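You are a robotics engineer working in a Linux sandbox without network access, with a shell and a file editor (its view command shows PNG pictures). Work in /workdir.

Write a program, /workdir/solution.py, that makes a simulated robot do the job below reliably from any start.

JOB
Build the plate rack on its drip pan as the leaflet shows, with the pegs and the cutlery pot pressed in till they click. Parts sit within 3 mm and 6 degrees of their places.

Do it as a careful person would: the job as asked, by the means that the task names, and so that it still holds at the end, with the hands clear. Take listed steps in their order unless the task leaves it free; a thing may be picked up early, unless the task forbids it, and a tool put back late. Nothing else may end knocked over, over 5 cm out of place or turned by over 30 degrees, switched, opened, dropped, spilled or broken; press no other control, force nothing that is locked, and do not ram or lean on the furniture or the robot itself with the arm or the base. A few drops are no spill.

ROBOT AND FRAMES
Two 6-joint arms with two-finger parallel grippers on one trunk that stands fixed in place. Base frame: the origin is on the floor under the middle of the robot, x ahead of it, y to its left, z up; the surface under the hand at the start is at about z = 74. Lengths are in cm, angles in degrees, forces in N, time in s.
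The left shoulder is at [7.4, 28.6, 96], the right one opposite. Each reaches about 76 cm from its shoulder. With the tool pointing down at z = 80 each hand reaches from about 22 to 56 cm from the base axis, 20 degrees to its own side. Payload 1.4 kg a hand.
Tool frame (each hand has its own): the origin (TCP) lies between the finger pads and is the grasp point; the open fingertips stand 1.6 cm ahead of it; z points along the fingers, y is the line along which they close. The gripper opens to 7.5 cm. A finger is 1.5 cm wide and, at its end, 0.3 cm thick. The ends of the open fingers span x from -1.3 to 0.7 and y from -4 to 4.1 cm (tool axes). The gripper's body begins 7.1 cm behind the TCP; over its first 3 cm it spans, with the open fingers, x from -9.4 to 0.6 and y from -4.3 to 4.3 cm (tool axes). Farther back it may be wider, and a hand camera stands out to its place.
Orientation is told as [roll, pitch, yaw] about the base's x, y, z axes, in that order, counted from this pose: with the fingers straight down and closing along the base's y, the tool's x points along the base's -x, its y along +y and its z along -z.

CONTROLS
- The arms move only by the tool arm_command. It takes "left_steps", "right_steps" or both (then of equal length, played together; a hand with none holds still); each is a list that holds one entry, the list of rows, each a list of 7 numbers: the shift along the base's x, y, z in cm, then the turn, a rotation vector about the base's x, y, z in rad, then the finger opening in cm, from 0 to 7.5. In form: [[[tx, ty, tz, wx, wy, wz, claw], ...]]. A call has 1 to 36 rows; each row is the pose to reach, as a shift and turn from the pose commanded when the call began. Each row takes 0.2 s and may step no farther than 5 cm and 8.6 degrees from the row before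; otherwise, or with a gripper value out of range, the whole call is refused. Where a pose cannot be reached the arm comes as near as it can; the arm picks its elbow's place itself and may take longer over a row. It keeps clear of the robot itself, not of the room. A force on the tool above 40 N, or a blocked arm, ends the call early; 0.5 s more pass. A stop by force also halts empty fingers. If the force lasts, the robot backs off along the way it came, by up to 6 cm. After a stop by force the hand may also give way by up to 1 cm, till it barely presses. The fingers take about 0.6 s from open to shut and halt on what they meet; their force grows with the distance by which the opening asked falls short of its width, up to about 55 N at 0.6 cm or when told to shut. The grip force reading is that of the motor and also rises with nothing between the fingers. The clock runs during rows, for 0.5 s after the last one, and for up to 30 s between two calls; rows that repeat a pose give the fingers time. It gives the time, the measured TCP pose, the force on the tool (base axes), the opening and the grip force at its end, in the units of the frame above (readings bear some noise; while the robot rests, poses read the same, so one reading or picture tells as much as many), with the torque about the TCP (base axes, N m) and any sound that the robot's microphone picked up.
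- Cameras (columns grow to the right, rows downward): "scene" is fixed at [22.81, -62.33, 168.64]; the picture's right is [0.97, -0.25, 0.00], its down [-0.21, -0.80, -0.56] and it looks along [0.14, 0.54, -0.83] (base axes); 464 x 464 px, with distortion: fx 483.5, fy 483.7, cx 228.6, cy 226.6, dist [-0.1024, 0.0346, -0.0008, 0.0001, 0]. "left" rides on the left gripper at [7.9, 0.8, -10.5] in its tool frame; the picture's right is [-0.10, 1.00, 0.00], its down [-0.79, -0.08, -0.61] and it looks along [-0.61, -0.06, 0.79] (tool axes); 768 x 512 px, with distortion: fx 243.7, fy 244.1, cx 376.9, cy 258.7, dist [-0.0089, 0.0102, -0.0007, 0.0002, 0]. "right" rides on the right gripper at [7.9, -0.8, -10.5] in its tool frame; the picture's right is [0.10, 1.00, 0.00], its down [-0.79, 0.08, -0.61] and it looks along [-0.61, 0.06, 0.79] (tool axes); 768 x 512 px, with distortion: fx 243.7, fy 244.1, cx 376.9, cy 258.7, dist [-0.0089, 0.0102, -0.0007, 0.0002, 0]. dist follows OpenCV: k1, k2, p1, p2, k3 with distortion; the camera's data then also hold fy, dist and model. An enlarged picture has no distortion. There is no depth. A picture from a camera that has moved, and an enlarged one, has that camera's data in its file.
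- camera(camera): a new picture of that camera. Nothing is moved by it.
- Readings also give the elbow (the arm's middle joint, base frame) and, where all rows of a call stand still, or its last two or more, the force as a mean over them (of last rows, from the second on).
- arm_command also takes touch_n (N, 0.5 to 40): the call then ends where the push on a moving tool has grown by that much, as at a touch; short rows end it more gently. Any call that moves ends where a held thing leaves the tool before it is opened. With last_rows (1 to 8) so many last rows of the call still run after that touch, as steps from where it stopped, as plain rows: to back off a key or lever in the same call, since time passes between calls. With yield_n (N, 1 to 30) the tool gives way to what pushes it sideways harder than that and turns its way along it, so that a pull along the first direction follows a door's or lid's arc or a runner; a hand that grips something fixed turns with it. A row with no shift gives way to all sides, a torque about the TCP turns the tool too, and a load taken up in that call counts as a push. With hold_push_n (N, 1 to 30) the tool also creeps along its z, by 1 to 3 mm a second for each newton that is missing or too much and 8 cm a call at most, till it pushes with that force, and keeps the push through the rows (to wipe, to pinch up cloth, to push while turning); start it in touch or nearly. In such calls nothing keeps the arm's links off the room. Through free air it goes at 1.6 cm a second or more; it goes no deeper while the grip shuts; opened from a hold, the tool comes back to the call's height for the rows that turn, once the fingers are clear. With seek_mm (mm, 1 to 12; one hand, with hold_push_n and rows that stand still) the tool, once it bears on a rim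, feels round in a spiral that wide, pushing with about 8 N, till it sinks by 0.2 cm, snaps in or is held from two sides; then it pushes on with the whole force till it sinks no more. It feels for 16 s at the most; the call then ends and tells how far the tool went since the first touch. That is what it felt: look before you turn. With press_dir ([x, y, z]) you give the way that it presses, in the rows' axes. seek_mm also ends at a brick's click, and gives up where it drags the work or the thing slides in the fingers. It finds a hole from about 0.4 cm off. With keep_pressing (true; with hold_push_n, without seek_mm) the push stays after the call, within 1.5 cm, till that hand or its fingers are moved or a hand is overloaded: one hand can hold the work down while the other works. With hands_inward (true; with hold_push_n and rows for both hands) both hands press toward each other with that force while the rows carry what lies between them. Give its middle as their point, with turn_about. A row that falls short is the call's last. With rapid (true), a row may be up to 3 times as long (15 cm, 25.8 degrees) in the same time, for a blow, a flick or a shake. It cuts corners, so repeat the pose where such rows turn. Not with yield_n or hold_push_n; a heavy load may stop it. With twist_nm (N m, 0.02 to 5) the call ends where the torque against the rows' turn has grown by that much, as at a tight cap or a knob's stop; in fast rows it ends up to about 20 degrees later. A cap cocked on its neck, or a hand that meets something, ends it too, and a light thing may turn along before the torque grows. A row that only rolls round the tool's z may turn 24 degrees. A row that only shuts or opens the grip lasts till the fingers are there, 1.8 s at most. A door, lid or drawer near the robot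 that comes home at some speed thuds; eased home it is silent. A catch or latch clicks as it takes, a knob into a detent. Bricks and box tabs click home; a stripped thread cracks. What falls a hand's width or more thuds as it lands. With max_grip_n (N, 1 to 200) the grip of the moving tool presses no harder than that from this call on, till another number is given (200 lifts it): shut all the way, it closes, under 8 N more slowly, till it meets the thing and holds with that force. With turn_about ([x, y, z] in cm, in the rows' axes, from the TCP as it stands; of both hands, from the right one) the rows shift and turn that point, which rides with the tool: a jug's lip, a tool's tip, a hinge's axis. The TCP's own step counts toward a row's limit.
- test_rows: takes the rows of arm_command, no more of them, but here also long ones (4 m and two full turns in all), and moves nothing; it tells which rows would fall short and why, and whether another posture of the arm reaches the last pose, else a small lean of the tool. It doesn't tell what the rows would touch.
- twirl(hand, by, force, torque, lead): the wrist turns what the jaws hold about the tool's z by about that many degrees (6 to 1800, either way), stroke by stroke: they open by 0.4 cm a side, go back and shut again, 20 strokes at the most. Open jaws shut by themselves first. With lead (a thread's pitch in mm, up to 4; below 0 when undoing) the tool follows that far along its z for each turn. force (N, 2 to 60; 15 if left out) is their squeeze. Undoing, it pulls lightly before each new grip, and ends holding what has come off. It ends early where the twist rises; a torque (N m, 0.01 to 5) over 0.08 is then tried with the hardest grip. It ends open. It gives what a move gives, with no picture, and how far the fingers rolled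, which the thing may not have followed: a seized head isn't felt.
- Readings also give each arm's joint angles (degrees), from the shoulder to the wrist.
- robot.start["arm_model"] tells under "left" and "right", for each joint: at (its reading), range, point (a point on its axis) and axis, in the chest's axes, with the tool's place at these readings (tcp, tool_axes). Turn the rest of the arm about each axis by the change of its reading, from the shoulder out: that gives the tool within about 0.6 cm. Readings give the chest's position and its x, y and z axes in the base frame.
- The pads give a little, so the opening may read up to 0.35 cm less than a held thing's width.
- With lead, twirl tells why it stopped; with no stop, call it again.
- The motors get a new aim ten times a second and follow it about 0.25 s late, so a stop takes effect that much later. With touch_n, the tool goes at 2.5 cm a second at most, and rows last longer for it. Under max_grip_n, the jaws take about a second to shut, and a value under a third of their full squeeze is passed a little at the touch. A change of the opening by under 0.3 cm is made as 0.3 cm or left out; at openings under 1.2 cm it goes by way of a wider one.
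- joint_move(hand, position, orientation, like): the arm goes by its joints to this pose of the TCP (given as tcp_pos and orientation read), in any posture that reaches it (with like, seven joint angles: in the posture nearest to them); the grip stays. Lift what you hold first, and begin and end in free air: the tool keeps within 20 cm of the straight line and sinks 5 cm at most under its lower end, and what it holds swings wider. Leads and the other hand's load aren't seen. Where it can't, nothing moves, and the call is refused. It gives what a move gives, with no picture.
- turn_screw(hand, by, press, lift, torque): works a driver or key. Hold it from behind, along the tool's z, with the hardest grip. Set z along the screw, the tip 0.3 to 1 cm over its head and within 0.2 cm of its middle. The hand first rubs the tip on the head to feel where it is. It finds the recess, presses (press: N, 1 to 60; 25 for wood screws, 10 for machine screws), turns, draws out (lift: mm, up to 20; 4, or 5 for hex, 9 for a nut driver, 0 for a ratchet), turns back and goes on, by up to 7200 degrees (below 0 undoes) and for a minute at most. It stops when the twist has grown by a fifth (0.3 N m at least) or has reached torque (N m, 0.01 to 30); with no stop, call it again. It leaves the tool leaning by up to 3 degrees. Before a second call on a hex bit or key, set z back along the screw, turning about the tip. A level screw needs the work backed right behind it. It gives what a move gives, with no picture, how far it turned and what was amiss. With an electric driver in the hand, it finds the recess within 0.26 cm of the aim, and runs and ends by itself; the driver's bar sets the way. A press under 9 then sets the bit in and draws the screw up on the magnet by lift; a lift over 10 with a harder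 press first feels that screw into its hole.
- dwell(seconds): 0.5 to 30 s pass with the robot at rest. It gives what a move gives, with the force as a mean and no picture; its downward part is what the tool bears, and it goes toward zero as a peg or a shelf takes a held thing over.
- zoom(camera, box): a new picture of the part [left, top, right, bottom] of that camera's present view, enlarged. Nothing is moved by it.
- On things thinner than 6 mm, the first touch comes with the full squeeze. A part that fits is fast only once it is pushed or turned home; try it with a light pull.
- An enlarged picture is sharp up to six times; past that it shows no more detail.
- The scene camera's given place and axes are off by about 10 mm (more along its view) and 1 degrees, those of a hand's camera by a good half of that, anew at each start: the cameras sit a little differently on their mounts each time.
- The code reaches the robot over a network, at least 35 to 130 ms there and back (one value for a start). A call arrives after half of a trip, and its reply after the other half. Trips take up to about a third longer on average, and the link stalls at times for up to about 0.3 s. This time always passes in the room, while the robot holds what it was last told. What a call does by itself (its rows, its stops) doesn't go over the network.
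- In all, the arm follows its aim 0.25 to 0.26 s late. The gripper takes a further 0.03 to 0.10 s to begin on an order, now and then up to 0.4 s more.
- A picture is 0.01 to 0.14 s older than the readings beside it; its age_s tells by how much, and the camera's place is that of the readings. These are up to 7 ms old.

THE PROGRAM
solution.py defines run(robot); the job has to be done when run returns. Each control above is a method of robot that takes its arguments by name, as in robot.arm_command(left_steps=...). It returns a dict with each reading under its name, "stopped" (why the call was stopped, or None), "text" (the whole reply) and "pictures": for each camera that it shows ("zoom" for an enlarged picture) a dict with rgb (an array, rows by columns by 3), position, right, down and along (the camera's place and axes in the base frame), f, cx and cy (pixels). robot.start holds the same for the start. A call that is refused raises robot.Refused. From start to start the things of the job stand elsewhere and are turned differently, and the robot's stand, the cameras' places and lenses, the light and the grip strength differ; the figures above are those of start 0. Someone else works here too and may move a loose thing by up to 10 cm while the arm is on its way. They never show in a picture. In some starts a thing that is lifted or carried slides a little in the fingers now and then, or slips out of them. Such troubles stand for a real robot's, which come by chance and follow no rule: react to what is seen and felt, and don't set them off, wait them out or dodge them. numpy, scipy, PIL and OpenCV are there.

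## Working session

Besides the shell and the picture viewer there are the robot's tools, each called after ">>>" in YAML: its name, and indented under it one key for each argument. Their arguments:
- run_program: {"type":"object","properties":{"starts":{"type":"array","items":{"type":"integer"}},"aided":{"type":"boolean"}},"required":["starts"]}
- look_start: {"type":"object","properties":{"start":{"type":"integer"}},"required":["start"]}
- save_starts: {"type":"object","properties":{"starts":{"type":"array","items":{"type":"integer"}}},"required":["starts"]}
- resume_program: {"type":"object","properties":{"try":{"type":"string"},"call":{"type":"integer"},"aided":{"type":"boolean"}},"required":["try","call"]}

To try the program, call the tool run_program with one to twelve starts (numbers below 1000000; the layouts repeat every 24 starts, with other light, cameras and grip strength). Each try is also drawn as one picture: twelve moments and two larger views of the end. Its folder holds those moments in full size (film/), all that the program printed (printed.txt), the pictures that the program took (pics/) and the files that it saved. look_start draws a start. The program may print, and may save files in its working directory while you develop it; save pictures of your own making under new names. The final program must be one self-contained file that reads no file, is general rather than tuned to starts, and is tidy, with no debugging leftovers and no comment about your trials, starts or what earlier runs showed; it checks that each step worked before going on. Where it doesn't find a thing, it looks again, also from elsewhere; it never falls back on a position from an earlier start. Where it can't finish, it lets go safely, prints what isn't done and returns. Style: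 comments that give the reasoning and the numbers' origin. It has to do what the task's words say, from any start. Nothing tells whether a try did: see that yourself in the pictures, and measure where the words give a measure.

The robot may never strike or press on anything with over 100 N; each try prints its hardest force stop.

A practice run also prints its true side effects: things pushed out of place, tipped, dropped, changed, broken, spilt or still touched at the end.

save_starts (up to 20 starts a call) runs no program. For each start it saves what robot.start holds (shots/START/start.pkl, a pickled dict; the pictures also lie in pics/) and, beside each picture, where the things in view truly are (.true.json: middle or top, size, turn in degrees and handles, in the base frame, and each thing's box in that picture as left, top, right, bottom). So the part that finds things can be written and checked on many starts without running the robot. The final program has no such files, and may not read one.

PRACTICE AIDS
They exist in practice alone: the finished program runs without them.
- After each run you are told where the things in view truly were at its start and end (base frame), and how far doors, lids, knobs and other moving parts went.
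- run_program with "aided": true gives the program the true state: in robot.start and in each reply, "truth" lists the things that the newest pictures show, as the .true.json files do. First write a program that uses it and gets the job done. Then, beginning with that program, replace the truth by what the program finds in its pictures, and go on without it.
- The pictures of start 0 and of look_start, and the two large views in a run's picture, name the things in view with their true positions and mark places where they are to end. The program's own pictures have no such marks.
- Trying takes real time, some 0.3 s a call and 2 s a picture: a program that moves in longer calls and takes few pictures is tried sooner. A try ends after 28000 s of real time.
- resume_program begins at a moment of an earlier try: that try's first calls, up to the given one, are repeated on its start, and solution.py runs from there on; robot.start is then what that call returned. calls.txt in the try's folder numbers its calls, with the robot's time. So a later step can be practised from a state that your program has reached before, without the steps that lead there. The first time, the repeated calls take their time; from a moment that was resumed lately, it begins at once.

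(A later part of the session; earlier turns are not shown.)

>>> run_program:
  starts: [100,101,102,103,104,105,106,107,108,109,110,111]

```text
start 100: the program ran to its end; ended at 997 s after 657 calls; force stops 0; side effects: none; picture: runs/026_start100/film.png
truly, at the start (base frame, cm): drip pan middle [44.7, 15.5, 74.7], turned -85.0 degrees; rack foot middle [34.0, 36.3, 76.6], turned -89.0 degrees; rack foot middle [33.9, 41.5, 76.6], turned -89.0 degrees; plain rail middle [37.9, 46.9, 75.7], turned 1.0 degrees; plain rail middle [47.8, 70.3, 74.9], turned -2.0 degrees; green rail middle [41.2, 56.9, 75.7], turned 22.0 degrees; long peg middle [53.0, -7.4, 80.7], turned -85.0 degrees; long peg middle [53.5, -13.4, 80.7], turned -85.0 degrees; long peg middle [54.0, -19.4, 80.7], turned -85.0 degrees; long peg middle [54.5, -25.3, 80.7], turned -85.0 degrees; long peg middle [46.8, -7.9, 80.7], turned -85.0 degrees; long peg middle [47.3, -13.9, 80.7], turned -85.0 degrees; long peg middle [47.8, -19.9, 80.7], turned -85.0 degrees; long peg middle [48.3, -25.8, 80.7], turned -85.0 degrees; short peg middle [40.5, -8.4, 78.7], turned -85.0 degrees; short peg middle [41.0, -14.4, 78.7], turned -85.0 degrees
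truly, at the end (base frame, cm): drip pan middle [44.7, 15.5, 74.7], turned -85.0 degrees; rack foot middle [43.7, 27.5, 76.2], turned -85.0 degrees; rack foot middle [45.8, 3.6, 76.2], turned -85.0 degrees; plain rail middle [51.6, 16.1, 77.5], turned -85.0 degrees; plain rail middle [44.7, 15.5, 77.5], turned -85.0 degrees; green rail middle [38.1, 15.0, 77.5], turned -85.0 degrees; long peg middle [51.4, 18.6, 83.0], turned -53.0 degrees; long peg middle [44.1, 22.9, 83.1], turned -48.0 degrees; long peg middle [44.5, 18.0, 83.0], turned -48.0 degrees; long peg middle [52.2, 8.6, 83.0], turned -56.0 degrees; long peg middle [50.9, 23.6, 83.1], turned -45.0 degrees; long peg middle [51.8, 13.6, 83.0], turned -47.0 degrees; long peg middle [45.4, 8.0, 83.0], turned -55.0 degrees; long peg middle [45.0, 13.0, 83.0], turned -44.0 degrees; short peg middle [37.4, 22.4, 81.0], turned -48.0 degrees; short peg middle [37.8, 17.5, 81.0], turned -57.0 degrees
pot in hole 4 of the front rail: the pot did not show where expected
The rack is built.
end 657 calls 997 s 52 min

start 101: the program ran to its end; ended at 1205 s after 771 calls; force stops 0; side effects: none; picture: runs/026_start101/film.png
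truly, at the start (base frame, cm): drip pan middle [36.5, 6.0, 74.7], turned -90.0 degrees; rack foot middle [19.0, 9.9, 75.8], turned 162.0 degrees; rack foot middle [29.1, 32.3, 76.6], turned -91.0 degrees; plain rail middle [33.2, 37.6, 75.7], turned -1.0 degrees; plain rail middle [33.3, 43.2, 75.7], turned -1.0 degrees; green rail middle [33.4, 48.8, 75.7], turned -1.0 degrees; long peg middle [47.3, -16.4, 80.7], turned -90.0 degrees; long peg middle [47.3, -22.4, 80.7], turned -90.0 degrees; long peg middle [47.3, -28.4, 80.7], turned -90.0 degrees; long peg middle [47.4, -34.4, 80.7], turned -90.0 degrees; long peg middle [41.1, -16.4, 80.7], turned -90.0 degrees; long peg middle [41.1, -22.4, 80.7], turned -90.0 degrees; long peg middle [41.1, -28.4, 80.7], turned -90.0 degrees; long peg middle [41.2, -34.4, 80.7], turned -90.0 degrees; short peg middle [34.8, -16.5, 78.7], turned -90.0 degrees; short peg middle [34.8, -22.5, 78.7], turned -90.0 degrees
truly, at the end (base frame, cm): drip pan middle [36.5, 6.0, 74.7], turned -90.0 degrees; rack foot middle [36.4, -6.0, 76.2], turned 90.0 degrees; rack foot middle [36.4, 18.0, 76.2], turned -90.0 degrees; plain rail middle [43.3, 6.0, 77.5], turned -90.0 degrees; plain rail middle [36.4, 6.0, 77.5], turned -90.0 degrees; green rail middle [29.7, 6.1, 77.5], turned -90.0 degrees; long peg middle [36.4, -1.5, 83.0], turned -73.0 degrees; long peg middle [36.4, 3.5, 83.0], turned -83.0 degrees; long peg middle [43.3, 8.5, 83.0], turned -50.0 degrees; long peg middle [36.4, 13.5, 83.0], turned -26.0 degrees; long peg middle [43.3, 13.5, 83.0], turned -63.0 degrees; long peg middle [43.2, -1.5, 83.0], turned -71.0 degrees; long peg middle [43.3, 3.5, 83.0], turned -60.0 degrees; long peg middle [36.4, 8.5, 83.0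], turned -50.0 degrees; short peg middle [29.7, 13.6, 81.0], turned -50.0 degrees; short peg middle [29.6, 8.5, 81.0], turned -41.0 degrees
front rail: the left arm stopped: stopped in row 12 (left hand): the held thing left the tool; the commanded pose is now the measured one
pot in hole 4 of the front rail: the right arm stopped: stopped in row 21 (right hand): the held thing left the tool; the commanded pose is now the measured one
pot in hole 4 of the front rail: no hand can bring a pot to its place
pot in hole 4 of the front rail: no hand can bring a pot to its place
pot in hole 4 of the front rail: no hand can bring a pot to its place
pot in hole 4 of the front rail: no hand can bring a pot to its place
pot in hole 4 of the front rail: no hand can bring a pot to its place
pot in hole 4 of the front rail: no hand can bring a pot to its place
Not done: pot in hole 4 of the front rail
end 771 calls 1204 s 55 min

start 102: the program ran to its end; ended at 993 s after 690 calls; force stops 0; side effects: none; picture: runs/026_start102/film.png
truly, at the start (base frame, cm): drip pan middle [49.1, 6.5, 74.7], turned -98.0 degrees; rack foot middle [46.0, 27.2, 76.6], turned -90.0 degrees; rack foot middle [46.0, 32.4, 76.6], turned -90.0 degrees; plain rail middle [50.0, 37.8, 75.7], turned 0.0 degrees; plain rail middle [50.0, 43.4, 75.7], turned 0.0 degrees; green rail middle [49.7, 54.5, 74.9], turned 179.0 degrees; long peg middle [63.7, -16.9, 80.7], turned -88.0 degrees; long peg middle [63.9, -22.9, 80.7], turned -88.0 degrees; long peg middle [64.1, -28.9, 80.7], turned -88.0 degrees; long peg middle [64.3, -34.9, 80.7], turned -88.0 degrees; long peg middle [57.5, -17.1, 80.7], turned -88.0 degrees; long peg middle [57.7, -23.1, 80.7], turned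 -88.0 degrees; long peg middle [57.9, -29.1, 80.7], turned -88.0 degrees; long peg middle [58.1, -35.1, 80.7], turned -88.0 degrees; short peg middle [51.2, -17.3, 78.7], turned -88.0 degrees; short peg middle [51.4, -23.3, 78.7], turned -88.0 degrees
truly, at the end (base frame, cm): drip pan middle [49.1, 6.5, 74.7], turned -99.0 degrees; rack foot middle [47.4, -5.4, 76.2], turned -99.0 degrees; rack foot middle [51.0, 18.4, 76.2], turned -99.0 degrees; plain rail middle [55.9, 5.4, 77.5], turned -98.0 degrees; plain rail middle [49.2, 6.5, 77.5], turned -98.0 degrees; green rail middle [42.5, 7.5, 77.5], turned -98.0 degrees; long peg middle [48.1, -1.0, 83.0], turned -68.0 degrees; long peg middle [49.5, 8.9, 83.0], turned -59.0 degrees; long peg middle [50.3, 13.9, 83.0], turned -48.0 degrees; long peg middle [48.8, 4.0, 83.0], turned -37.0 degrees; long peg middle [56.3, 7.9, 83.0], turned -59.0 degrees; long peg middle [55.5, 2.9, 83.0], turned -69.0 degrees; long peg middle [57.0, 12.8, 83.0], turned -48.0 degrees; long peg middle [54.8, -2.0, 83.0], turned -48.0 degrees; short peg middle [42.1, 5.1, 81.0], turned -58.0 degrees; short peg middle [42.9, 10.0, 81.0], turned -49.0 degrees
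The rack is built.
end 690 calls 993 s 53 min

start 103: the program ran to its end; ended at 1029 s after 696 calls; force stops 0; side effects: none; picture: runs/026_start103/film.png
truly, at the start (base frame, cm): drip pan middle [49.7, 4.6, 74.7], turned -7.0 degrees; rack foot middle [42.5, 22.8, 76.2], turned -85.0 degrees; rack foot middle [47.2, 56.4, 75.8], turned 70.0 degrees; plain rail middle [55.7, 36.4, 75.7], turned 174.0 degrees; plain rail middle [50.0, 43.4, 75.7], turned 0.0 degrees; green rail middle [50.0, 49.0, 75.7], turned 0.0 degrees; long peg middle [64.0, -18.6, 80.7], turned -91.0 degrees; long peg middle [64.0, -24.6, 80.7], turned -91.0 degrees; long peg middle [63.9, -30.6, 80.7], turned -91.0 degrees; long peg middle [63.9, -36.6, 80.7], turned -91.0 degrees; long peg middle [57.8, -18.6, 80.7], turned -91.0 degrees; long peg middle [57.8, -24.6, 80.7], turned -91.0 degrees; long peg middle [57.7, -30.6, 80.7], turned -91.0 degrees; long peg middle [57.7, -36.6, 80.7], turned -91.0 degrees; short peg middle [51.5, -18.5, 78.7], turned -91.0 degrees; short peg middle [51.5, -24.5, 78.7], turned -91.0 degrees
truly, at the end (base frame, cm): drip pan middle [49.8, 4.6, 74.7], turned -7.0 degrees; rack foot middle [61.8, 3.2, 76.2], turned -7.0 degrees; rack foot middle [38.0, 6.1, 76.2], turned -7.0 degrees; plain rail middle [49.9, 4.7, 77.5], turned 173.0 degrees; plain rail middle [50.8, 11.5, 77.5], turned -7.0 degrees; green rail middle [49.1, -2.1, 77.5], turned -7.0 degrees; long peg middle [42.4, 5.6, 83.1], turned -57.0 degrees; long peg middle [52.4, 4.3, 83.0], turned -68.0 degrees; long peg middle [57.3, 3.7, 83.0], turned -57.0 degrees; long peg middle [47.4, 5.0, 83.0], turned -36.0 degrees; long peg middle [53.3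, 11.1, 83.0], turned -58.0 degrees; long peg middle [48.3, 11.8, 83.0], turned -59.0 degrees; long peg middle [58.2, 10.5, 83.0], turned -57.0 degrees; long peg middle [43.3, 12.4, 83.0], turned -26.0 degrees; short peg middle [41.6, -1.2, 81.0], turned -67.0 degrees; short peg middle [46.6, -1.8, 81.0], turned -70.0 degrees
left foot: the left arm stopped: stopped in row 4 (left hand): the held thing left the tool; the commanded pose is now the measured one
front rail: the green rail did not show where expected
The rack is built.
end 696 calls 1029 s 53 min

start 104: the program ran to its end; ended at 937 s after 636 calls; force stops 0; side effects: none; picture: runs/026_start104/film.png
truly, at the start (base frame, cm): drip pan middle [50.5, 11.5, 74.7], turned -90.0 degrees; rack foot middle [45.4, 32.3, 76.6], turned -90.0 degrees; rack foot middle [45.4, 37.5, 76.6], turned -90.0 degrees; plain rail middle [49.4, 42.9, 75.7], turned 0.0 degrees; plain rail middle [49.4, 48.5, 75.7], turned 0.0 degrees; green rail middle [49.4, 54.1, 75.7], turned 0.0 degrees; long peg middle [63.4, -12.2, 80.7], turned -91.0 degrees; long peg middle [63.4, -18.2, 80.7], turned -91.0 degrees; long peg middle [63.3, -24.2, 80.7], turned -91.0 degrees; long peg middle [63.2, -30.2, 80.7], turned -91.0 degrees; long peg middle [57.2, -12.1, 80.7], turned -91.0 degrees; long peg middle [57.2, -18.1, 80.7], turned -91.0 degrees; long peg middle [57.1, -24.1, 80.7], turned -91.0 degrees; long peg middle [57.0, -30.1, 80.7], turned -91.0 degrees; short peg middle [50.9, -12.0, 78.7], turned -91.0 degrees; short peg middle [50.9, -18.0, 78.7], turned -91.0 degrees
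truly, at the end (base frame, cm): drip pan middle [50.5, 11.5, 74.7], turned -90.0 degrees; rack foot middle [50.6, 23.5, 76.2], turned -90.0 degrees; rack foot middle [50.6, -0.5, 76.2], turned -90.0 degrees; plain rail middle [57.4, 11.5, 77.5], turned -90.0 degrees; plain rail middle [50.6, 11.5, 77.5], turned -90.0 degrees; green rail middle [43.8, 11.6, 77.5], turned -90.0 degrees; long peg middle [50.6, 4.0, 83.0], turned -69.0 degrees; long peg middle [50.6, 9.0, 83.0], turned -60.0 degrees; long peg middle [50.6, 14.0, 83.0], turned -60.0 degrees; long peg middle [57.4, 14.0, 83.0], turned -50.0 degrees; long peg middle [57.4, 19.0, 83.1], turned -56.0 degrees; long peg middle [57.4, 4.0, 83.0], turned -71.0 degrees; long peg middle [50.6, 19.0, 83.0], turned -53.0 degrees; long peg middle [57.4, 9.0, 83.1], turned -50.0 degrees; short peg middle [43.8, 19.0, 81.0], turned -57.0 degrees; short peg middle [43.8, 9.1, 81.0], turned -56.0 degrees
The rack is built.
end 636 calls 937 s 50 min

start 105: the program ran to its end; ended at 1065 s after 739 calls; force stops 0; side effects: none; picture: runs/026_start105/film.png
truly, at the start (base frame, cm): drip pan middle [42.7, 13.4, 74.7], turned -12.0 degrees; rack foot middle [38.9, 42.1, 76.6], turned -95.0 degrees; rack foot middle [50.9, 33.0, 75.8], turned -96.0 degrees; plain rail middle [43.9, 52.2, 75.7], turned -5.0 degrees; plain rail middle [44.4, 57.8, 75.7], turned -5.0 degrees; green rail middle [50.6, 66.3, 75.4], turned 0.0 degrees; long peg middle [58.5, -9.0, 80.7], turned -92.0 degrees; long peg middle [58.3, -15.0, 80.7], turned -92.0 degrees; long peg middle [58.1, -21.0, 80.7], turned -92.0 degrees; long peg middle [57.8, -27.0, 80.7], turned -92.0 degrees; long peg middle [52.3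, -8.8, 80.7], turned -92.0 degrees; long peg middle [52.1, -14.8, 80.7], turned -92.0 degrees; long peg middle [51.9, -20.8, 80.7], turned -92.0 degrees; long peg middle [51.6, -26.8, 80.7], turned -92.0 degrees; short peg middle [46.0, -8.6, 78.7], turned -92.0 degrees; short peg middle [45.8, -14.6, 78.7], turned -92.0 degrees
truly, at the end (base frame, cm): drip pan middle [42.7, 13.4, 74.7], turned -12.0 degrees; rack foot middle [31.0, 15.9, 76.2], turned 168.0 degrees; rack foot middle [54.4, 10.8, 76.2], turned 168.0 degrees; plain rail middle [44.2, 19.9, 77.5], turned -12.0 degrees; plain rail middle [42.7, 13.3, 77.5], turned -12.0 degrees; green rail middle [41.3, 6.7, 77.5], turned -12.0 degrees; long peg middle [35.4, 14.9, 83.0], turned -52.0 degrees; long peg middle [50.0, 11.7, 83.0], turned -62.0 degrees; long peg middle [46.6, 19.4, 83.1], turned -53.0 degrees; long peg middle [45.1, 12.8, 83.0], turned -43.0 degrees; long peg middle [51.5, 18.3, 83.0], turned -62.0 degrees; long peg middle [41.7, 20.5, 83.0], turned -52.0 degrees; long peg middle [36.9, 21.6, 83.0], turned -44.0 degrees; long peg middle [40.2, 13.8, 83.0], turned -54.0 degrees; short peg middle [43.7, 6.2, 81.0], turned -72.0 degrees; short peg middle [38.9, 7.3, 81.0], turned -61.0 degrees
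right foot: the pan did not show where expected
The rack is built.
end 739 calls 1065 s 54 min

start 106: the program ran to its end; ended at 1007 s after 673 calls; force stops 0; side effects: none; picture: runs/026_start106/film.png
truly, at the start (base frame, cm): drip pan middle [41.3, -4.3, 74.7], turned -93.0 degrees; rack foot middle [37.4, 17.7, 76.6], turned -87.0 degrees; rack foot middle [37.2, 22.9, 76.6], turned -87.0 degrees; plain rail middle [41.0, 28.5, 75.7], turned 3.0 degrees; plain rail middle [40.7, 34.1, 75.7], turned 3.0 degrees; green rail middle [43.6, 47.3, 75.4], turned -26.0 degrees; long peg middle [53.7, -28.8, 80.7], turned -91.0 degrees; long peg middle [53.6, -34.8, 80.7], turned -91.0 degrees; long peg middle [53.5, -40.8, 80.7], turned -91.0 degrees; long peg middle [53.4, -46.8, 80.7], turned -91.0 degrees; long peg middle [47.5, -28.8, 80.7], turned -91.0 degrees; long peg middle [47.4, -34.8, 80.7], turned -91.0 degrees; long peg middle [47.3, -40.7, 80.7], turned -91.0 degrees; long peg middle [47.2, -46.7, 80.7], turned -91.0 degrees; short peg middle [41.2, -28.7, 78.7], turned -91.0 degrees; short peg middle [41.1, -34.7, 78.7], turned -91.0 degrees
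truly, at the end (base frame, cm): drip pan middle [41.3, -4.2, 74.7], turned -93.0 degrees; rack foot middle [40.5, -16.2, 76.2], turned -93.0 degrees; rack foot middle [41.8, 7.8, 76.2], turned -93.0 degrees; plain rail middle [41.2, -4.2, 77.5], turned -93.0 degrees; plain rail middle [47.9, -4.6, 77.5], turned -93.0 degrees; green rail middle [34.3, -3.9, 77.5], turned -93.0 degrees; long peg middle [41.6, 3.2, 83.0], turned -43.0 degrees; long peg middle [40.8, -11.7, 83.0], turned -52.0 degrees; long peg middle [41.3, -1.8, 83.0], turned -51.0 degrees; long peg middle [41.1, -6.7, 83.0], turned -45.0 degrees; long peg middle [48.1, -2.1, 83.0], turned -63.0 degrees; long peg middle [47.8, -7.1, 83.0], turned -53.0 degrees; long peg middle [47.5, -12.1, 83.0], turned -53.0 degrees; long peg middle [48.3, 2.9, 83.0], turned -34.0 degrees; short peg middle [34.5, -1.4, 81.0], turned -43.0 degrees; short peg middle [34.7, 3.6, 81.0], turned -23.0 degrees
The rack is built.
end 673 calls 1007 s 53 min

start 107: the program ran to its end; ended at 1065 s after 775 calls; force stops 0; side effects: none; picture: runs/026_start107/film.png
truly, at the start (base frame, cm): drip pan middle [48.7, 10.0, 74.7], turned -90.0 degrees; rack foot middle [41.0, 32.2, 76.6], turned -90.0 degrees; rack foot middle [58.5, 63.0, 75.8], turned -95.0 degrees; plain rail middle [49.1, 38.1, 75.7], turned 3.0 degrees; plain rail middle [56.5, 46.7, 75.7], turned -168.0 degrees; green rail middle [45.0, 54.0, 75.7], turned 0.0 degrees; long peg middle [57.5, -12.0, 80.7], turned -90.0 degrees; long peg middle [57.5, -18.0, 80.7], turned -90.0 degrees; long peg middle [57.5, -24.0, 80.7], turned -90.0 degrees; long peg middle [57.5, -30.0, 80.7], turned -90.0 degrees; long peg middle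 [51.3, -12.0, 80.7], turned -90.0 degrees; long peg middle [51.3, -18.0, 80.7], turned -90.0 degrees; long peg middle [51.3, -24.0, 80.7], turned -90.0 degrees; long peg middle [51.3, -30.0, 80.7], turned -90.0 degrees; short peg middle [45.0, -12.0, 78.7], turned -90.0 degrees; short peg middle [45.0, -18.0, 78.7], turned -90.0 degrees
truly, at the end (base frame, cm): drip pan middle [48.7, 10.0, 74.7], turned -90.0 degrees; rack foot middle [48.6, 22.0, 76.2], turned -89.0 degrees; rack foot middle [48.8, -2.0, 76.2], turned -90.0 degrees; plain rail middle [55.5, 10.0, 77.5], turned -89.0 degrees; plain rail middle [48.7, 10.0, 77.5], turned 91.0 degrees; green rail middle [41.9, 10.0, 77.5], turned -89.0 degrees; long peg middle [48.7, 12.5, 83.0], turned -66.0 degrees; long peg middle [55.5, 12.5, 83.0], turned -61.0 degrees; long peg middle [48.6, 17.5, 83.0], turned -50.0 degrees; long peg middle [55.5, 7.5, 83.0], turned -50.0 degrees; long peg middle [55.4, 17.5, 83.0], turned -66.0 degrees; long peg middle [48.7, 7.5, 83.0], turned -60.0 degrees; long peg middle [48.8, 2.5, 83.0], turned -70.0 degrees; long peg middle [55.6, 2.5, 83.0], turned -60.0 degrees; short peg middle [41.9, 17.5, 81.0], turned -60.0 degrees; short peg middle [42.0, 7.5, 81.0], turned -68.0 degrees
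pot in hole 4 of the front rail: the pot did not show where expected
The rack is built.
end 775 calls 1065 s 57 min

start 108: the program ran to its end; ended at 1091 s after 824 calls; force stops 0; side effects: none; picture: runs/026_start108/film.png
truly, at the start (base frame, cm): drip pan middle [36.6, 5.3, 74.7], turned 84.0 degrees; rack foot middle [37.3, 27.1, 76.6], turned -89.0 degrees; rack foot middle [37.3, 32.3, 76.6], turned -89.0 degrees; plain rail middle [41.2, 37.8, 75.7], turned 1.0 degrees; plain rail middle [41.2, 43.4, 75.7], turned 1.0 degrees; green rail middle [43.1, 55.4, 75.4], turned 153.0 degrees; long peg middle [54.0, -17.3, 80.7], turned -89.0 degrees; long peg middle [54.1, -23.3, 80.7], turned -89.0 degrees; long peg middle [54.1, -29.3, 80.7], turned -89.0 degrees; long peg middle [54.2, -35.3, 80.7], turned -89.0 degrees; long peg middle [47.8, -17.3, 80.7], turned -89.0 degrees; long peg middle [47.9, -23.3, 80.7], turned -89.0 degrees; long peg middle [47.9, -29.3, 80.7], turned -89.0 degrees; long peg middle [48.0, -35.3, 80.7], turned -89.0 degrees; short peg middle [41.5, -17.4, 78.7], turned -89.0 degrees; short peg middle [41.6, -23.4, 78.7], turned -89.0 degrees
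truly, at the end (base frame, cm): drip pan middle [36.6, 5.3, 74.7], turned 83.0 degrees; rack foot middle [35.3, -6.7, 76.2], turned -96.0 degrees; rack foot middle [38.1, 17.1, 76.2], turned -96.0 degrees; plain rail middle [43.5, 4.5, 77.5], turned -97.0 degrees; plain rail middle [36.7, 5.2, 77.5], turned -97.0 degrees; green rail middle [29.9, 5.9, 77.5], turned -97.0 degrees; long peg middle [37.6, 12.6, 83.0], turned -47.0 degrees; long peg middle [35.9, -2.3, 83.0], turned -67.0 degrees; long peg middle [36.5, 2.7, 83.0], turned -46.0 degrees; long peg middle [44.3, 12.0, 83.1], turned -34.0 degrees; long peg middle [42.6, -3.0, 83.0], turned -80.0 degrees; long peg middle [37.0, 7.7, 83.0], turned -48.0 degrees; long peg middle [43.2, 2.0, 83.0], turned -57.0 degrees; long peg middle [43.8, 7.0, 83.0], turned -36.0 degrees; short peg middle [29.6, 3.4, 81.0], turned -55.0 degrees; short peg middle [30.2, 8.4, 81.0], turned -47.0 degrees
front rail: the left arm stopped: stopped in row 14 (left hand): the held thing left the tool; the commanded pose is now the measured one
The rack is built.
end 824 calls 1091 s 58 min

start 109: the program ran to its end; ended at 1028 s after 703 calls; force stops 0; side effects: none; picture: runs/026_start109/film.png
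truly, at the start (base frame, cm): drip pan middle [47.0, 9.8, 74.7], turned -177.0 degrees; rack foot middle [46.0, 30.4, 76.6], turned -91.0 degrees; rack foot middle [46.2, 35.6, 76.6], turned -91.0 degrees; plain rail middle [50.3, 40.9, 75.7], turned -1.0 degrees; plain rail middle [44.8, 54.2, 75.7], turned -172.0 degrees; green rail middle [53.9, 63.8, 74.9], turned 172.0 degrees; long peg middle [63.2, -13.6, 80.7], turned -92.0 degrees; long peg middle [62.9, -19.6, 80.7], turned -92.0 degrees; long peg middle [62.7, -25.5, 80.7], turned -92.0 degrees; long peg middle [62.4, -31.5, 80.7], turned -92.0 degrees; long peg middle [57.0, -13.3, 80.7], turned -92.0 degrees; long peg middle [56.7, -19.3, 80.7], turned -92.0 degrees; long peg middle [56.5, -25.3, 80.7], turned -92.0 degrees; long peg middle [56.2, -31.3, 80.7], turned -92.0 degrees; short peg middle [50.7, -13.0, 78.7], turned -92.0 degrees; short peg middle [50.4, -19.0, 78.7], turned -92.0 degrees
truly, at the end (base frame, cm): drip pan middle [47.0, 9.8, 74.7], turned -177.0 degrees; rack foot middle [35.0, 9.2, 76.2], turned -177.0 degrees; rack foot middle [59.0, 10.3, 76.2], turned -177.0 degrees; plain rail middle [46.6, 16.5, 77.5], turned 3.0 degrees; plain rail middle [47.0, 9.7, 77.5], turned -177.0 degrees; green rail middle [47.4, 2.9, 77.5], turned 3.0 degrees; long peg middle [39.5, 9.3, 83.1], turned -65.0 degrees; long peg middle [54.5, 10.0, 83.0], turned -58.0 degrees; long peg middle [44.5, 9.6, 83.0], turned -47.0 degrees; long peg middle [54.1, 16.8, 83.0], turned -48.0 degrees; long peg middle [49.1, 16.6, 83.0], turned -65.0 degrees; long peg middle [44.1, 16.4, 83.0], turned -49.0 degrees; long peg middle [49.5, 9.8, 83.0], turned -59.0 degrees; long peg middle [39.1, 16.1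, 83.0], turned -37.0 degrees; short peg middle [49.9, 3.1, 81.0], turned -76.0 degrees; short peg middle [40.0, 2.6, 81.0], turned -57.0 degrees
long peg in hole 4 of the back rail: the long peg did not show where expected
The rack is built.
end 703 calls 1028 s 54 min

start 110: the program ran to its end; ended at 1126 s after 722 calls; force stops 0; side effects: none; picture: runs/026_start110/film.png
truly, at the start (base frame, cm): drip pan middle [43.8, -0.1, 74.7], turned -89.0 degrees; rack foot middle [42.1, 21.8, 76.6], turned -85.0 degrees; rack foot middle [35.0, 27.7, 76.6], turned -93.0 degrees; plain rail middle [35.0, 33.1, 75.7], turned -4.0 degrees; plain rail middle [39.6, 38.4, 75.7], turned -3.0 degrees; green rail middle [37.0, 47.6, 75.5], turned -20.0 degrees; long peg middle [53.2, -22.3, 80.7], turned -87.0 degrees; long peg middle [53.5, -28.3, 80.7], turned -87.0 degrees; long peg middle [53.8, -34.3, 80.7], turned -87.0 degrees; long peg middle [54.1, -40.3, 80.7], turned -87.0 degrees; long peg middle [47.0, -22.6, 80.7], turned -87.0 degrees; long peg middle [47.3, -28.6, 80.7], turned -87.0 degrees; long peg middle [47.6, -34.5, 80.7], turned -87.0 degrees; long peg middle [47.9, -40.5, 80.7], turned -87.0 degrees; short peg middle [40.7, -22.9, 78.7], turned -87.0 degrees; short peg middle [41.0, -28.8, 78.7], turned -87.0 degrees
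truly, at the end (base frame, cm): drip pan middle [43.8, -0.1, 74.7], turned -89.0 degrees; rack foot middle [44.0, -12.1, 76.2], turned -89.0 degrees; rack foot middle [43.5, 11.9, 76.2], turned -89.0 degrees; plain rail middle [35.2, 35.7, 76.2], turned -4.0 degrees; plain rail middle [43.8, -0.1, 77.5], turned -89.0 degrees; green rail middle [36.9, -0.2, 77.5], turned -89.0 degrees; long peg middle [53.2, -22.3, 80.7], turned -87.0 degrees; long peg middle [57.7, -22.9, 75.3], turned -41.0 degrees; long peg middle [86.0, -58.7, 74.7], turned 142.0 degrees; long peg middle [54.1, -40.3, 80.7], turned -87.0 degrees; long peg middle [47.0, -22.6, 80.7], turned -87.0 degrees; long peg middle [47.3, -28.6, 80.7], turned -87.0 degrees; long peg middle [47.6, -34.5, 80.7], turned -87.0 degrees; long peg middle [47.9, -40.5, 80.7], turned -87.0 degrees; short peg middle [40.7, -22.8, 78.7], turned -87.0 degrees; short peg middle [41.0, -28.8, 78.7], turned -87.0 degrees
middle rail: the left arm stopped: stopped in row 4 (left hand): the held thing left the tool; the commanded pose is now the measured one
middle rail: no hand can bring a plain rail to its place
middle rail: no hand can bring a plain rail to its place
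long peg in hole 1 of the back rail: the plain rail did not show where expected
long peg in hole 1 of the back rail: the plain rail did not show where expected
long peg in hole 1 of the back rail: the plain rail did not show where expected
long peg in hole 1 of the back rail: the pan and the plain rail did not show where expected
long peg in hole 1 of the back rail: the pan and the plain rail did not show where expected
long peg in hole 1 of the back rail: the plain rail did not show where expected
long peg in hole 1 of the back rail: the long peg did not show where expected
Not done: long peg in hole 1 of the back rail, long peg in hole 2 of the back rail, long peg in hole 3 of the back rail, long peg in hole 4 of the back rail, long peg in hole 1 of the middle rail, long peg in hole 2 of the middle rail, long peg in hole 3 of the middle rail, long peg in hole 4 of the middle rail, short peg in hole 1 of the front rail, short peg in hole 2 of the front rail, short peg in hole 3 of the front rail, pot in hole 4 of the front rail
end 722 calls 1126 s 49 min

start 111: the program ran to its end; ended at 1417 s after 1029 calls; force stops 0; side effects: none; picture: runs/026_start111/film.png
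truly, at the start (base frame, cm): drip pan middle [37.9, -2.8, 74.7], turned -1.0 degrees; rack foot middle [36.4, 20.9, 76.5], turned -73.0 degrees; rack foot middle [33.8, 29.1, 76.6], turned -91.0 degrees; plain rail middle [37.9, 34.5, 75.7], turned -1.0 degrees; plain rail middle [37.9, 40.1, 75.7], turned -1.0 degrees; green rail middle [37.7, 49.5, 75.4], turned -174.0 degrees; long peg middle [54.2, -22.8, 80.7], turned -91.0 degrees; long peg middle [54.0, -28.8, 80.7], turned -91.0 degrees; long peg middle [53.9, -34.8, 80.7], turned -91.0 degrees; long peg middle [53.8, -40.8, 80.7], turned -91.0 degrees; long peg middle [48.0, -22.7, 80.7], turned -91.0 degrees; long peg middle [47.9, -28.7, 80.7], turned -91.0 degrees; long peg middle [47.7, -34.7, 80.7], turned -91.0 degrees; long peg middle [47.6, -40.7, 80.7], turned -91.0 degrees; short peg middle [41.7, -22.5, 78.7], turned -91.0 degrees; short peg middle [41.6, -28.5, 78.7], turned -91.0 degrees
truly, at the end (base frame, cm): drip pan middle [37.8, -2.7, 74.7], turned -1.0 degrees; rack foot middle [49.7, -2.7, 76.2], turned 179.0 degrees; rack foot middle [25.7, -2.4, 76.2], turned 179.0 degrees; plain rail middle [37.8, 4.3, 77.5], turned -1.0 degrees; plain rail middle [37.7, -2.5, 77.5], turned -1.0 degrees; green rail middle [37.6, -9.3, 77.5], turned -1.0 degrees; long peg middle [45.2, -2.6, 83.0], turned -71.0 degrees; long peg middle [40.2, -2.6, 83.0], turned -27.0 degrees; long peg middle [30.2, -2.4, 83.0], turned -30.0 degrees; long peg middle [35.2, -2.5, 83.0], turned -16.0 degrees; long peg middle [45.3, 4.2, 83.0], turned -61.0 degrees; long peg middle [40.3, 4.2, 83.0], turned -31.0 degrees; long peg middle [30.3, 4.3, 83.1], turned -20.0 degrees; long peg middle [35.3, 4.3,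 83.0], turned -20.0 degrees; short peg middle [40.1, -9.4, 81.0], turned -71.0 degrees; short peg middle [35.1, -9.3, 81.1], turned -51.0 degrees
left foot: the foot did not show where expected
Fitted, but not seen to be home: long peg in hole 2 of the middle rail
end 1029 calls 1417 s 75 min
```

```bash
cd /workdir; grep -n "^\[\|find\|->.*\(left\|right\)\|STOP\|SWAP\|accept\|lower" runs/026_start110/log.txt | grep -v steer | cut -c1-200 | sed -n 1,110p
```

```text
1:[0] t0 survey
23:  find pan True [43.3 -0.6 74. ]z[-0.  0.  1.] yaw 90 cpu 6
24:  find stand True [ 40.4 -32.2  74. ]z[0. 0. 1.] yaw -88 cpu 10
25:  find green rail True [36.6 47.2 74.6]z[0.01 0.12 0.99] yaw -20 cpu 7
26:  find plain rail True [34.6 32.8 74.8]z[ 0.   -0.02  1.  ] yaw 176 cpu 9
27:  find plain rail True [39.3 38.  74.8]z[0. 0. 1.] yaw 176 cpu 9
28:  find foot True [41.5 21.3 74.8]z[-0.  0.  1.] yaw 5 cpu 8
29:  find foot True [34.6 27.3 74.6]z[ 0.   -0.01  1.  ] yaw 176 cpu 9
30:  find pot True [ 58.6 -45.1  76.9]z[ 0.55 -0.83 -0.  ] yaw 116 cpu 2
31:  find stand True [ 39.8 -31.4  74. ]z[ 0. -0.  1.] yaw -88 cpu 14
32:  find pan True [42.4 -0.1 74. ]z[0. 0. 1.] yaw 91 cpu 11
33:  find green rail True [35.9 47.4 74.6]z[0.01 0.12 0.99] yaw -20 cpu 15
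34:  find plain rail True [38.6 38.3 74.8]z[0.   0.01 1.  ] yaw 176 cpu 17
35:  find plain rail True [34.  33.  74.8]z[ 0.   -0.02  1.  ] yaw 176 cpu 16
36:  find foot True [40.9 21.6 74.6]z[0.01 0.   1.  ] yaw 4 cpu 16
37:  find foot True [34.  27.6 74.6]z[ 0.   -0.01  1.  ] yaw 176 cpu 13
38:  find pot True [ 57.9 -44.9  76.9]z[ 0.55 -0.83 -0.  ] yaw 117 cpu 3
39:[41] t49 secure_pot
40:[41] t49 fetch left foot
41:[41] t49 choose left foot
42:   choose -> (left foot [0.  0.  2.2]z[-0.17  0.   -0.98])  
43:[41] t49 pick left foot [0.  0.  2.2]z[-0.17  0.   -0.98]
50:[50] t89 fit left foot foot
60:   lower -> True [[0.04, -0.02, 0.03], [0.04, 0.01, -0.0]] tilt 0.1 F [-2.9  1.4  9.7] 
63:   accept -> None [[0.07, -0.05, -0.0], [0.07, 0.0, -0.02]] tilt 0.1 F  
65:[64] t104 fetch right foot
66:[64] t104 choose right foot
67:   choose -> (left foot [0.  0.  2.2]z[ 0.5   0.   -0.87])  
68:[64] t104 pick left foot [0.  0.  2.2]z[ 0.5   0.   -0.87]
76:[73] t114 fit right foot foot
88:   lower -> True [[0.05, -0.05, -0.05], [0.05, 0.01, -0.05]] tilt 0.2 F [ 2.4 -3.6  2.7] 
91:   accept -> None [[-0.02, -0.07, -0.03], [-0.02, -0.04, -0.03]] tilt 0.1 F  
93:[89] t132 fetch back rail
94:[89] t132 choose back rail
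95:   choose -> (left plain rail [0.  0.  2.2]z[-0.34  0.   -0.94])  
96:[89] t132 pick left plain rail [0.  0.  2.2]z[-0.34  0.   -0.94]
103:[97] t144 fit back rail plain rail
125:   lower -> True [[0.08, -0.12, 0.08], [0.01, -0.12, 0.02]] tilt 0.4 F [ 4.1 -2.4  9.5] 
128:   accept -> None [[0.1, -0.07, 0.03], [0.04, -0.07, 0.01]] tilt 0.1 F  
130:[123] t170 fetch middle rail
131:[123] t170 choose middle rail
132:   choose -> (left plain rail [0.  0.  2.2]z[-0.17  0.   -0.98])  
133:[123] t170 pick left plain rail [0.  0.  2.2]z[-0.17  0.   -0.98]
137:  [130] STOP/SOUND stopped in row 4 (left hand): the held thing left the tool; the commanded pose is now the measured one []
138:[130] t181 recover the left arm stopped: stopped in row 4 (left hand): the held thing left the tool; the commanded pose is now the measured one
139:[130] t181 lose plain rail
140:[132] t184 survey
161:  find plain rail True [50.4 -1.4 75.4]z[ 0.21 -0.01  0.98] yaw 91 cpu 7
162:[171] t234 fetch middle rail
163:[171] t234 choose middle rail
164:[171] t234 recover no hand can bring a plain rail to its place
165:[171] t234 lose plain rail
166:[171] t234 survey
187:  find plain rail True [49.8 -0.4 74.7]z[-0.03 -0.01  1.  ] yaw 91 cpu 6
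188:[210] t293 fetch middle rail
189:[210] t293 choose middle rail
190:[210] t293 recover no hand can bring a plain rail to its place
191:[210] t293 lose plain rail
192:[210] t293 survey
214:  find plain rail True [49.6 -0.3 74.4]z[-0.01  0.    1.  ] yaw 91 cpu 12
215:[250] t355 fetch middle rail
216:[250] t355 choose middle rail
217:   choose -> (right plain rail [-6.   0.6  2.2]z[ 0.17  0.   -0.98])  
218:[250] t355 pick right plain rail [-6.   0.6  2.2]z[ 0.17  0.   -0.98]
226:[259] t380 fit middle rail plain rail
245:   lower -> True [[-0.06, 0.02, 0.07], [0.03, 0.02, 0.14]] tilt 0.5 F [ 1.8  2.  12.2] 
248:   accept -> None [[-0.11, 0.02, 0.02], [-0.01, 0.02, 0.05]] tilt 0.1 F  
250:[282] t403 fetch front rail
251:[282] t403 choose front rail
252:   choose -> (left green rail [0.  0.  2.2]z[ 0.17  0.   -0.98])  
253:[282] t403 pick left green rail [0.  0.  2.2]z[ 0.17  0.   -0.98]
259:[290] t417 fit front rail green rail
272:   lower -> True [[-0.05, 0.07, 0.04], [-0.02, 0.08, 0.01]] tilt 0.1 F [ 0.4 -1.4 12.6] 
275:   accept -> None [[-0.04, 0.06, 0.02], [0.02, 0.06, -0.01]] tilt 0.1 F  
277:[307] t438 fetch long peg in hole 1 of the back rail
278:[307] t438 choose long peg in hole 1 of the back rail
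279:   choose -> (right long peg [0.  0.  7.5]z[ 0.    0.54 -0.84])  cpu 6
280:[307] t438 pick right long peg [0.  0.  7.5]z[ 0.    0.54 -0.84]
287:[316] t459 fit long peg in hole 1 of the back rail long peg
289:[318] t464 post_witness long peg in hole 1 of the back rail long peg
290:   post_witness -> left [42.6 14.7 87.4]z[ 0.51 -0.57 -0.65] 
294:[323] t471 recover the plain rail did not show where expected
295:[325] t475 survey
316:[365] t532 fetch long peg in hole 1 of the back rail
318:[365] t532 fit long peg in hole 1 of the back rail long peg
320:[367] t538 post_witness long peg in hole 1 of the back rail long peg
321:   post_witness -> left [42.6 20.4 88.5]z[ 0.35 -0.68 -0.64] 
325:[372] t545 recover the plain rail did not show where expected
326:[374] t549 survey
347:[413] t604 fetch long peg in hole 1 of the back rail
349:[413] t604 fit long peg in hole 1 of the back rail long peg
351:[415] t610 post_witness long peg in hole 1 of the back rail long peg
352:   post_witness -> left [40.2 11.7 87.3]z[ 0.67 -0.35 -0.65] 
356:[420] t617 recover the plain rail did not show where expected
357:[422] t621 set_down long peg
365:[432] t636 survey
386:[473] t697 lose long peg
388:[473] t697 survey
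409:  find long peg True [ 59. -20.  75.]z[-0.57 -0.81 -0.15] yaw 57 cpu 11
410:[512] t754 fetch long peg in hole 1 of the back rail
411:[512] t754 choose long peg in hole 1 of the back rail
412:   choose -> (right long peg [0.  0.  7.5]z[ 0.09  0.54 -0.84])  cpu 12
413:[512] t754 pick right long peg [0.  0.  7.5]z[ 0.09  0.54 -0.84]
420:[520] t786 fit long peg in hole 1 of the back rail long peg
422:[522] t792 post_witness long peg in hole 1 of the back rail long peg
423:   post_witness -> left [44.1 20.8 88.3]z[ 0.27 -0.71 -0.65] 
427:[527] t801 recover the pan and the plain rail did not show where expected
428:[529] t805 survey
449:[568] t866 fetch long peg in hole 1 of the back rail
451:[568] t866 fit long peg in hole 1 of the back rail long peg
```

View /workdir/runs/026_start110/film.png

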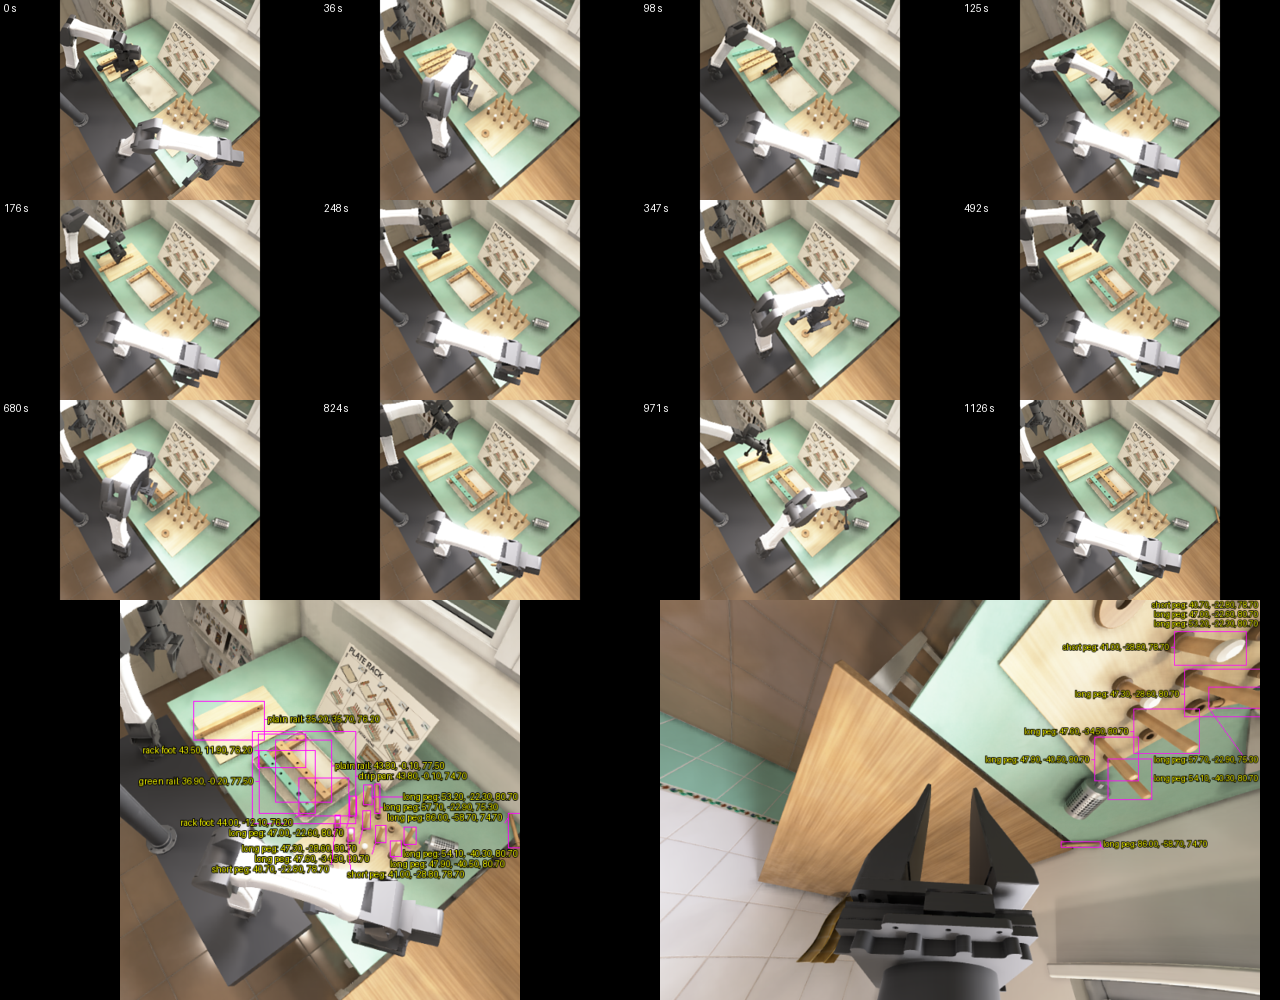

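```bash
cd /workdir; grep -n "^\[\|find\|->.*\(left\|right\)\|STOP\|SWAP" runs/026_start101/log.txt | grep -v "steer\|snap" | cut -c1-200 | tail -48
```

```text
585:[544] t828 fetch short peg in hole 2 of the front rail
586:[544] t828 choose short peg in hole 2 of the front rail
587:   choose -> (right short peg [0.  0.  5.9]z[-0.04  0.25 -0.97])  
588:[544] t828 pick right short peg [0.  0.  5.9]z[-0.04  0.25 -0.97]
595:[553] t846 fit short peg in hole 2 of the front rail short peg
597:[555] t851 post_witness short peg in hole 2 of the front rail short peg
598:   post_witness -> left [16.5 14.  89.9]z[ 0.63 -0.24 -0.74] 
624:[578] t883 fetch short peg in hole 3 of the front rail
625:[578] t883 choose short peg in hole 3 of the front rail
626:   choose -> (right short peg [0.  0.  5.9]z[ 0.    0.26 -0.97])  
627:[578] t883 pick right short peg [0.  0.  5.9]z[ 0.    0.26 -0.97]
634:[587] t901 fit short peg in hole 3 of the front rail short peg
636:[589] t905 post_witness short peg in hole 3 of the front rail short peg
637:   post_witness -> left [12.  13.2 92.3]z[ 0.59 -0.3  -0.75] 
664:[613] t939 fetch pot in hole 4 of the front rail
665:[613] t939 choose pot in hole 4 of the front rail
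666:   choose -> (right pot [0.  0.  6.6]z[ 0.72  0.   -0.69])  
667:[613] t939 pick right pot [0.  0.  6.6]z[ 0.72  0.   -0.69]
675:[623] t959 fit pot in hole 4 of the front rail pot
676:  [624] STOP/SOUND stopped in row 21 (right hand): the held thing left the tool; the commanded pose is now the measured one ['heard: thud']
677:[624] t964 recover the right arm stopped: stopped in row 21 (right hand): the held thing left the tool; the commanded pose is now the measured one
678:[624] t964 lose pot
679:[626] t967 survey
698:  find pot False [ 24.7 -25.2  76.2]z[0. 0. 1.]  cpu 7
699:[661] t1021 survey
721:  find pot False [ 24.6 -25.2  76.2]z[0. 0. 1.]  cpu 8
722:[701] t1087 survey
741:  find pot False [ 24.6 -25.2  76.2]z[-0.    0.01  1.  ]  cpu 6
742:[736] t1146 survey
761:  find pot False [ 24.6 -25.2  76.2]z[0. 0. 1.]  cpu 6
762:[771] t1204 fetch pot in hole 4 of the front rail
763:[771] t1204 choose pot in hole 4 of the front rail
764:[771] t1204 recover no hand can bring a pot to its place
765:[771] t1204 fetch pot in hole 4 of the front rail
766:[771] t1204 choose pot in hole 4 of the front rail
767:[771] t1204 recover no hand can bring a pot to its place
768:[771] t1204 fetch pot in hole 4 of the front rail
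769:[771] t1204 choose pot in hole 4 of the front rail
770:[771] t1204 recover no hand can bring a pot to its place
771:[771] t1204 fetch pot in hole 4 of the front rail
772:[771] t1204 choose pot in hole 4 of the front rail
773:[771] t1204 recover no hand can bring a pot to its place
774:[771] t1204 fetch pot in hole 4 of the front rail
775:[771] t1204 choose pot in hole 4 of the front rail
776:[771] t1204 recover no hand can bring a pot to its place
777:[771] t1204 fetch pot in hole 4 of the front rail
778:[771] t1204 choose pot in hole 4 of the front rail
779:[771] t1204 recover no hand can bring a pot to its place
```

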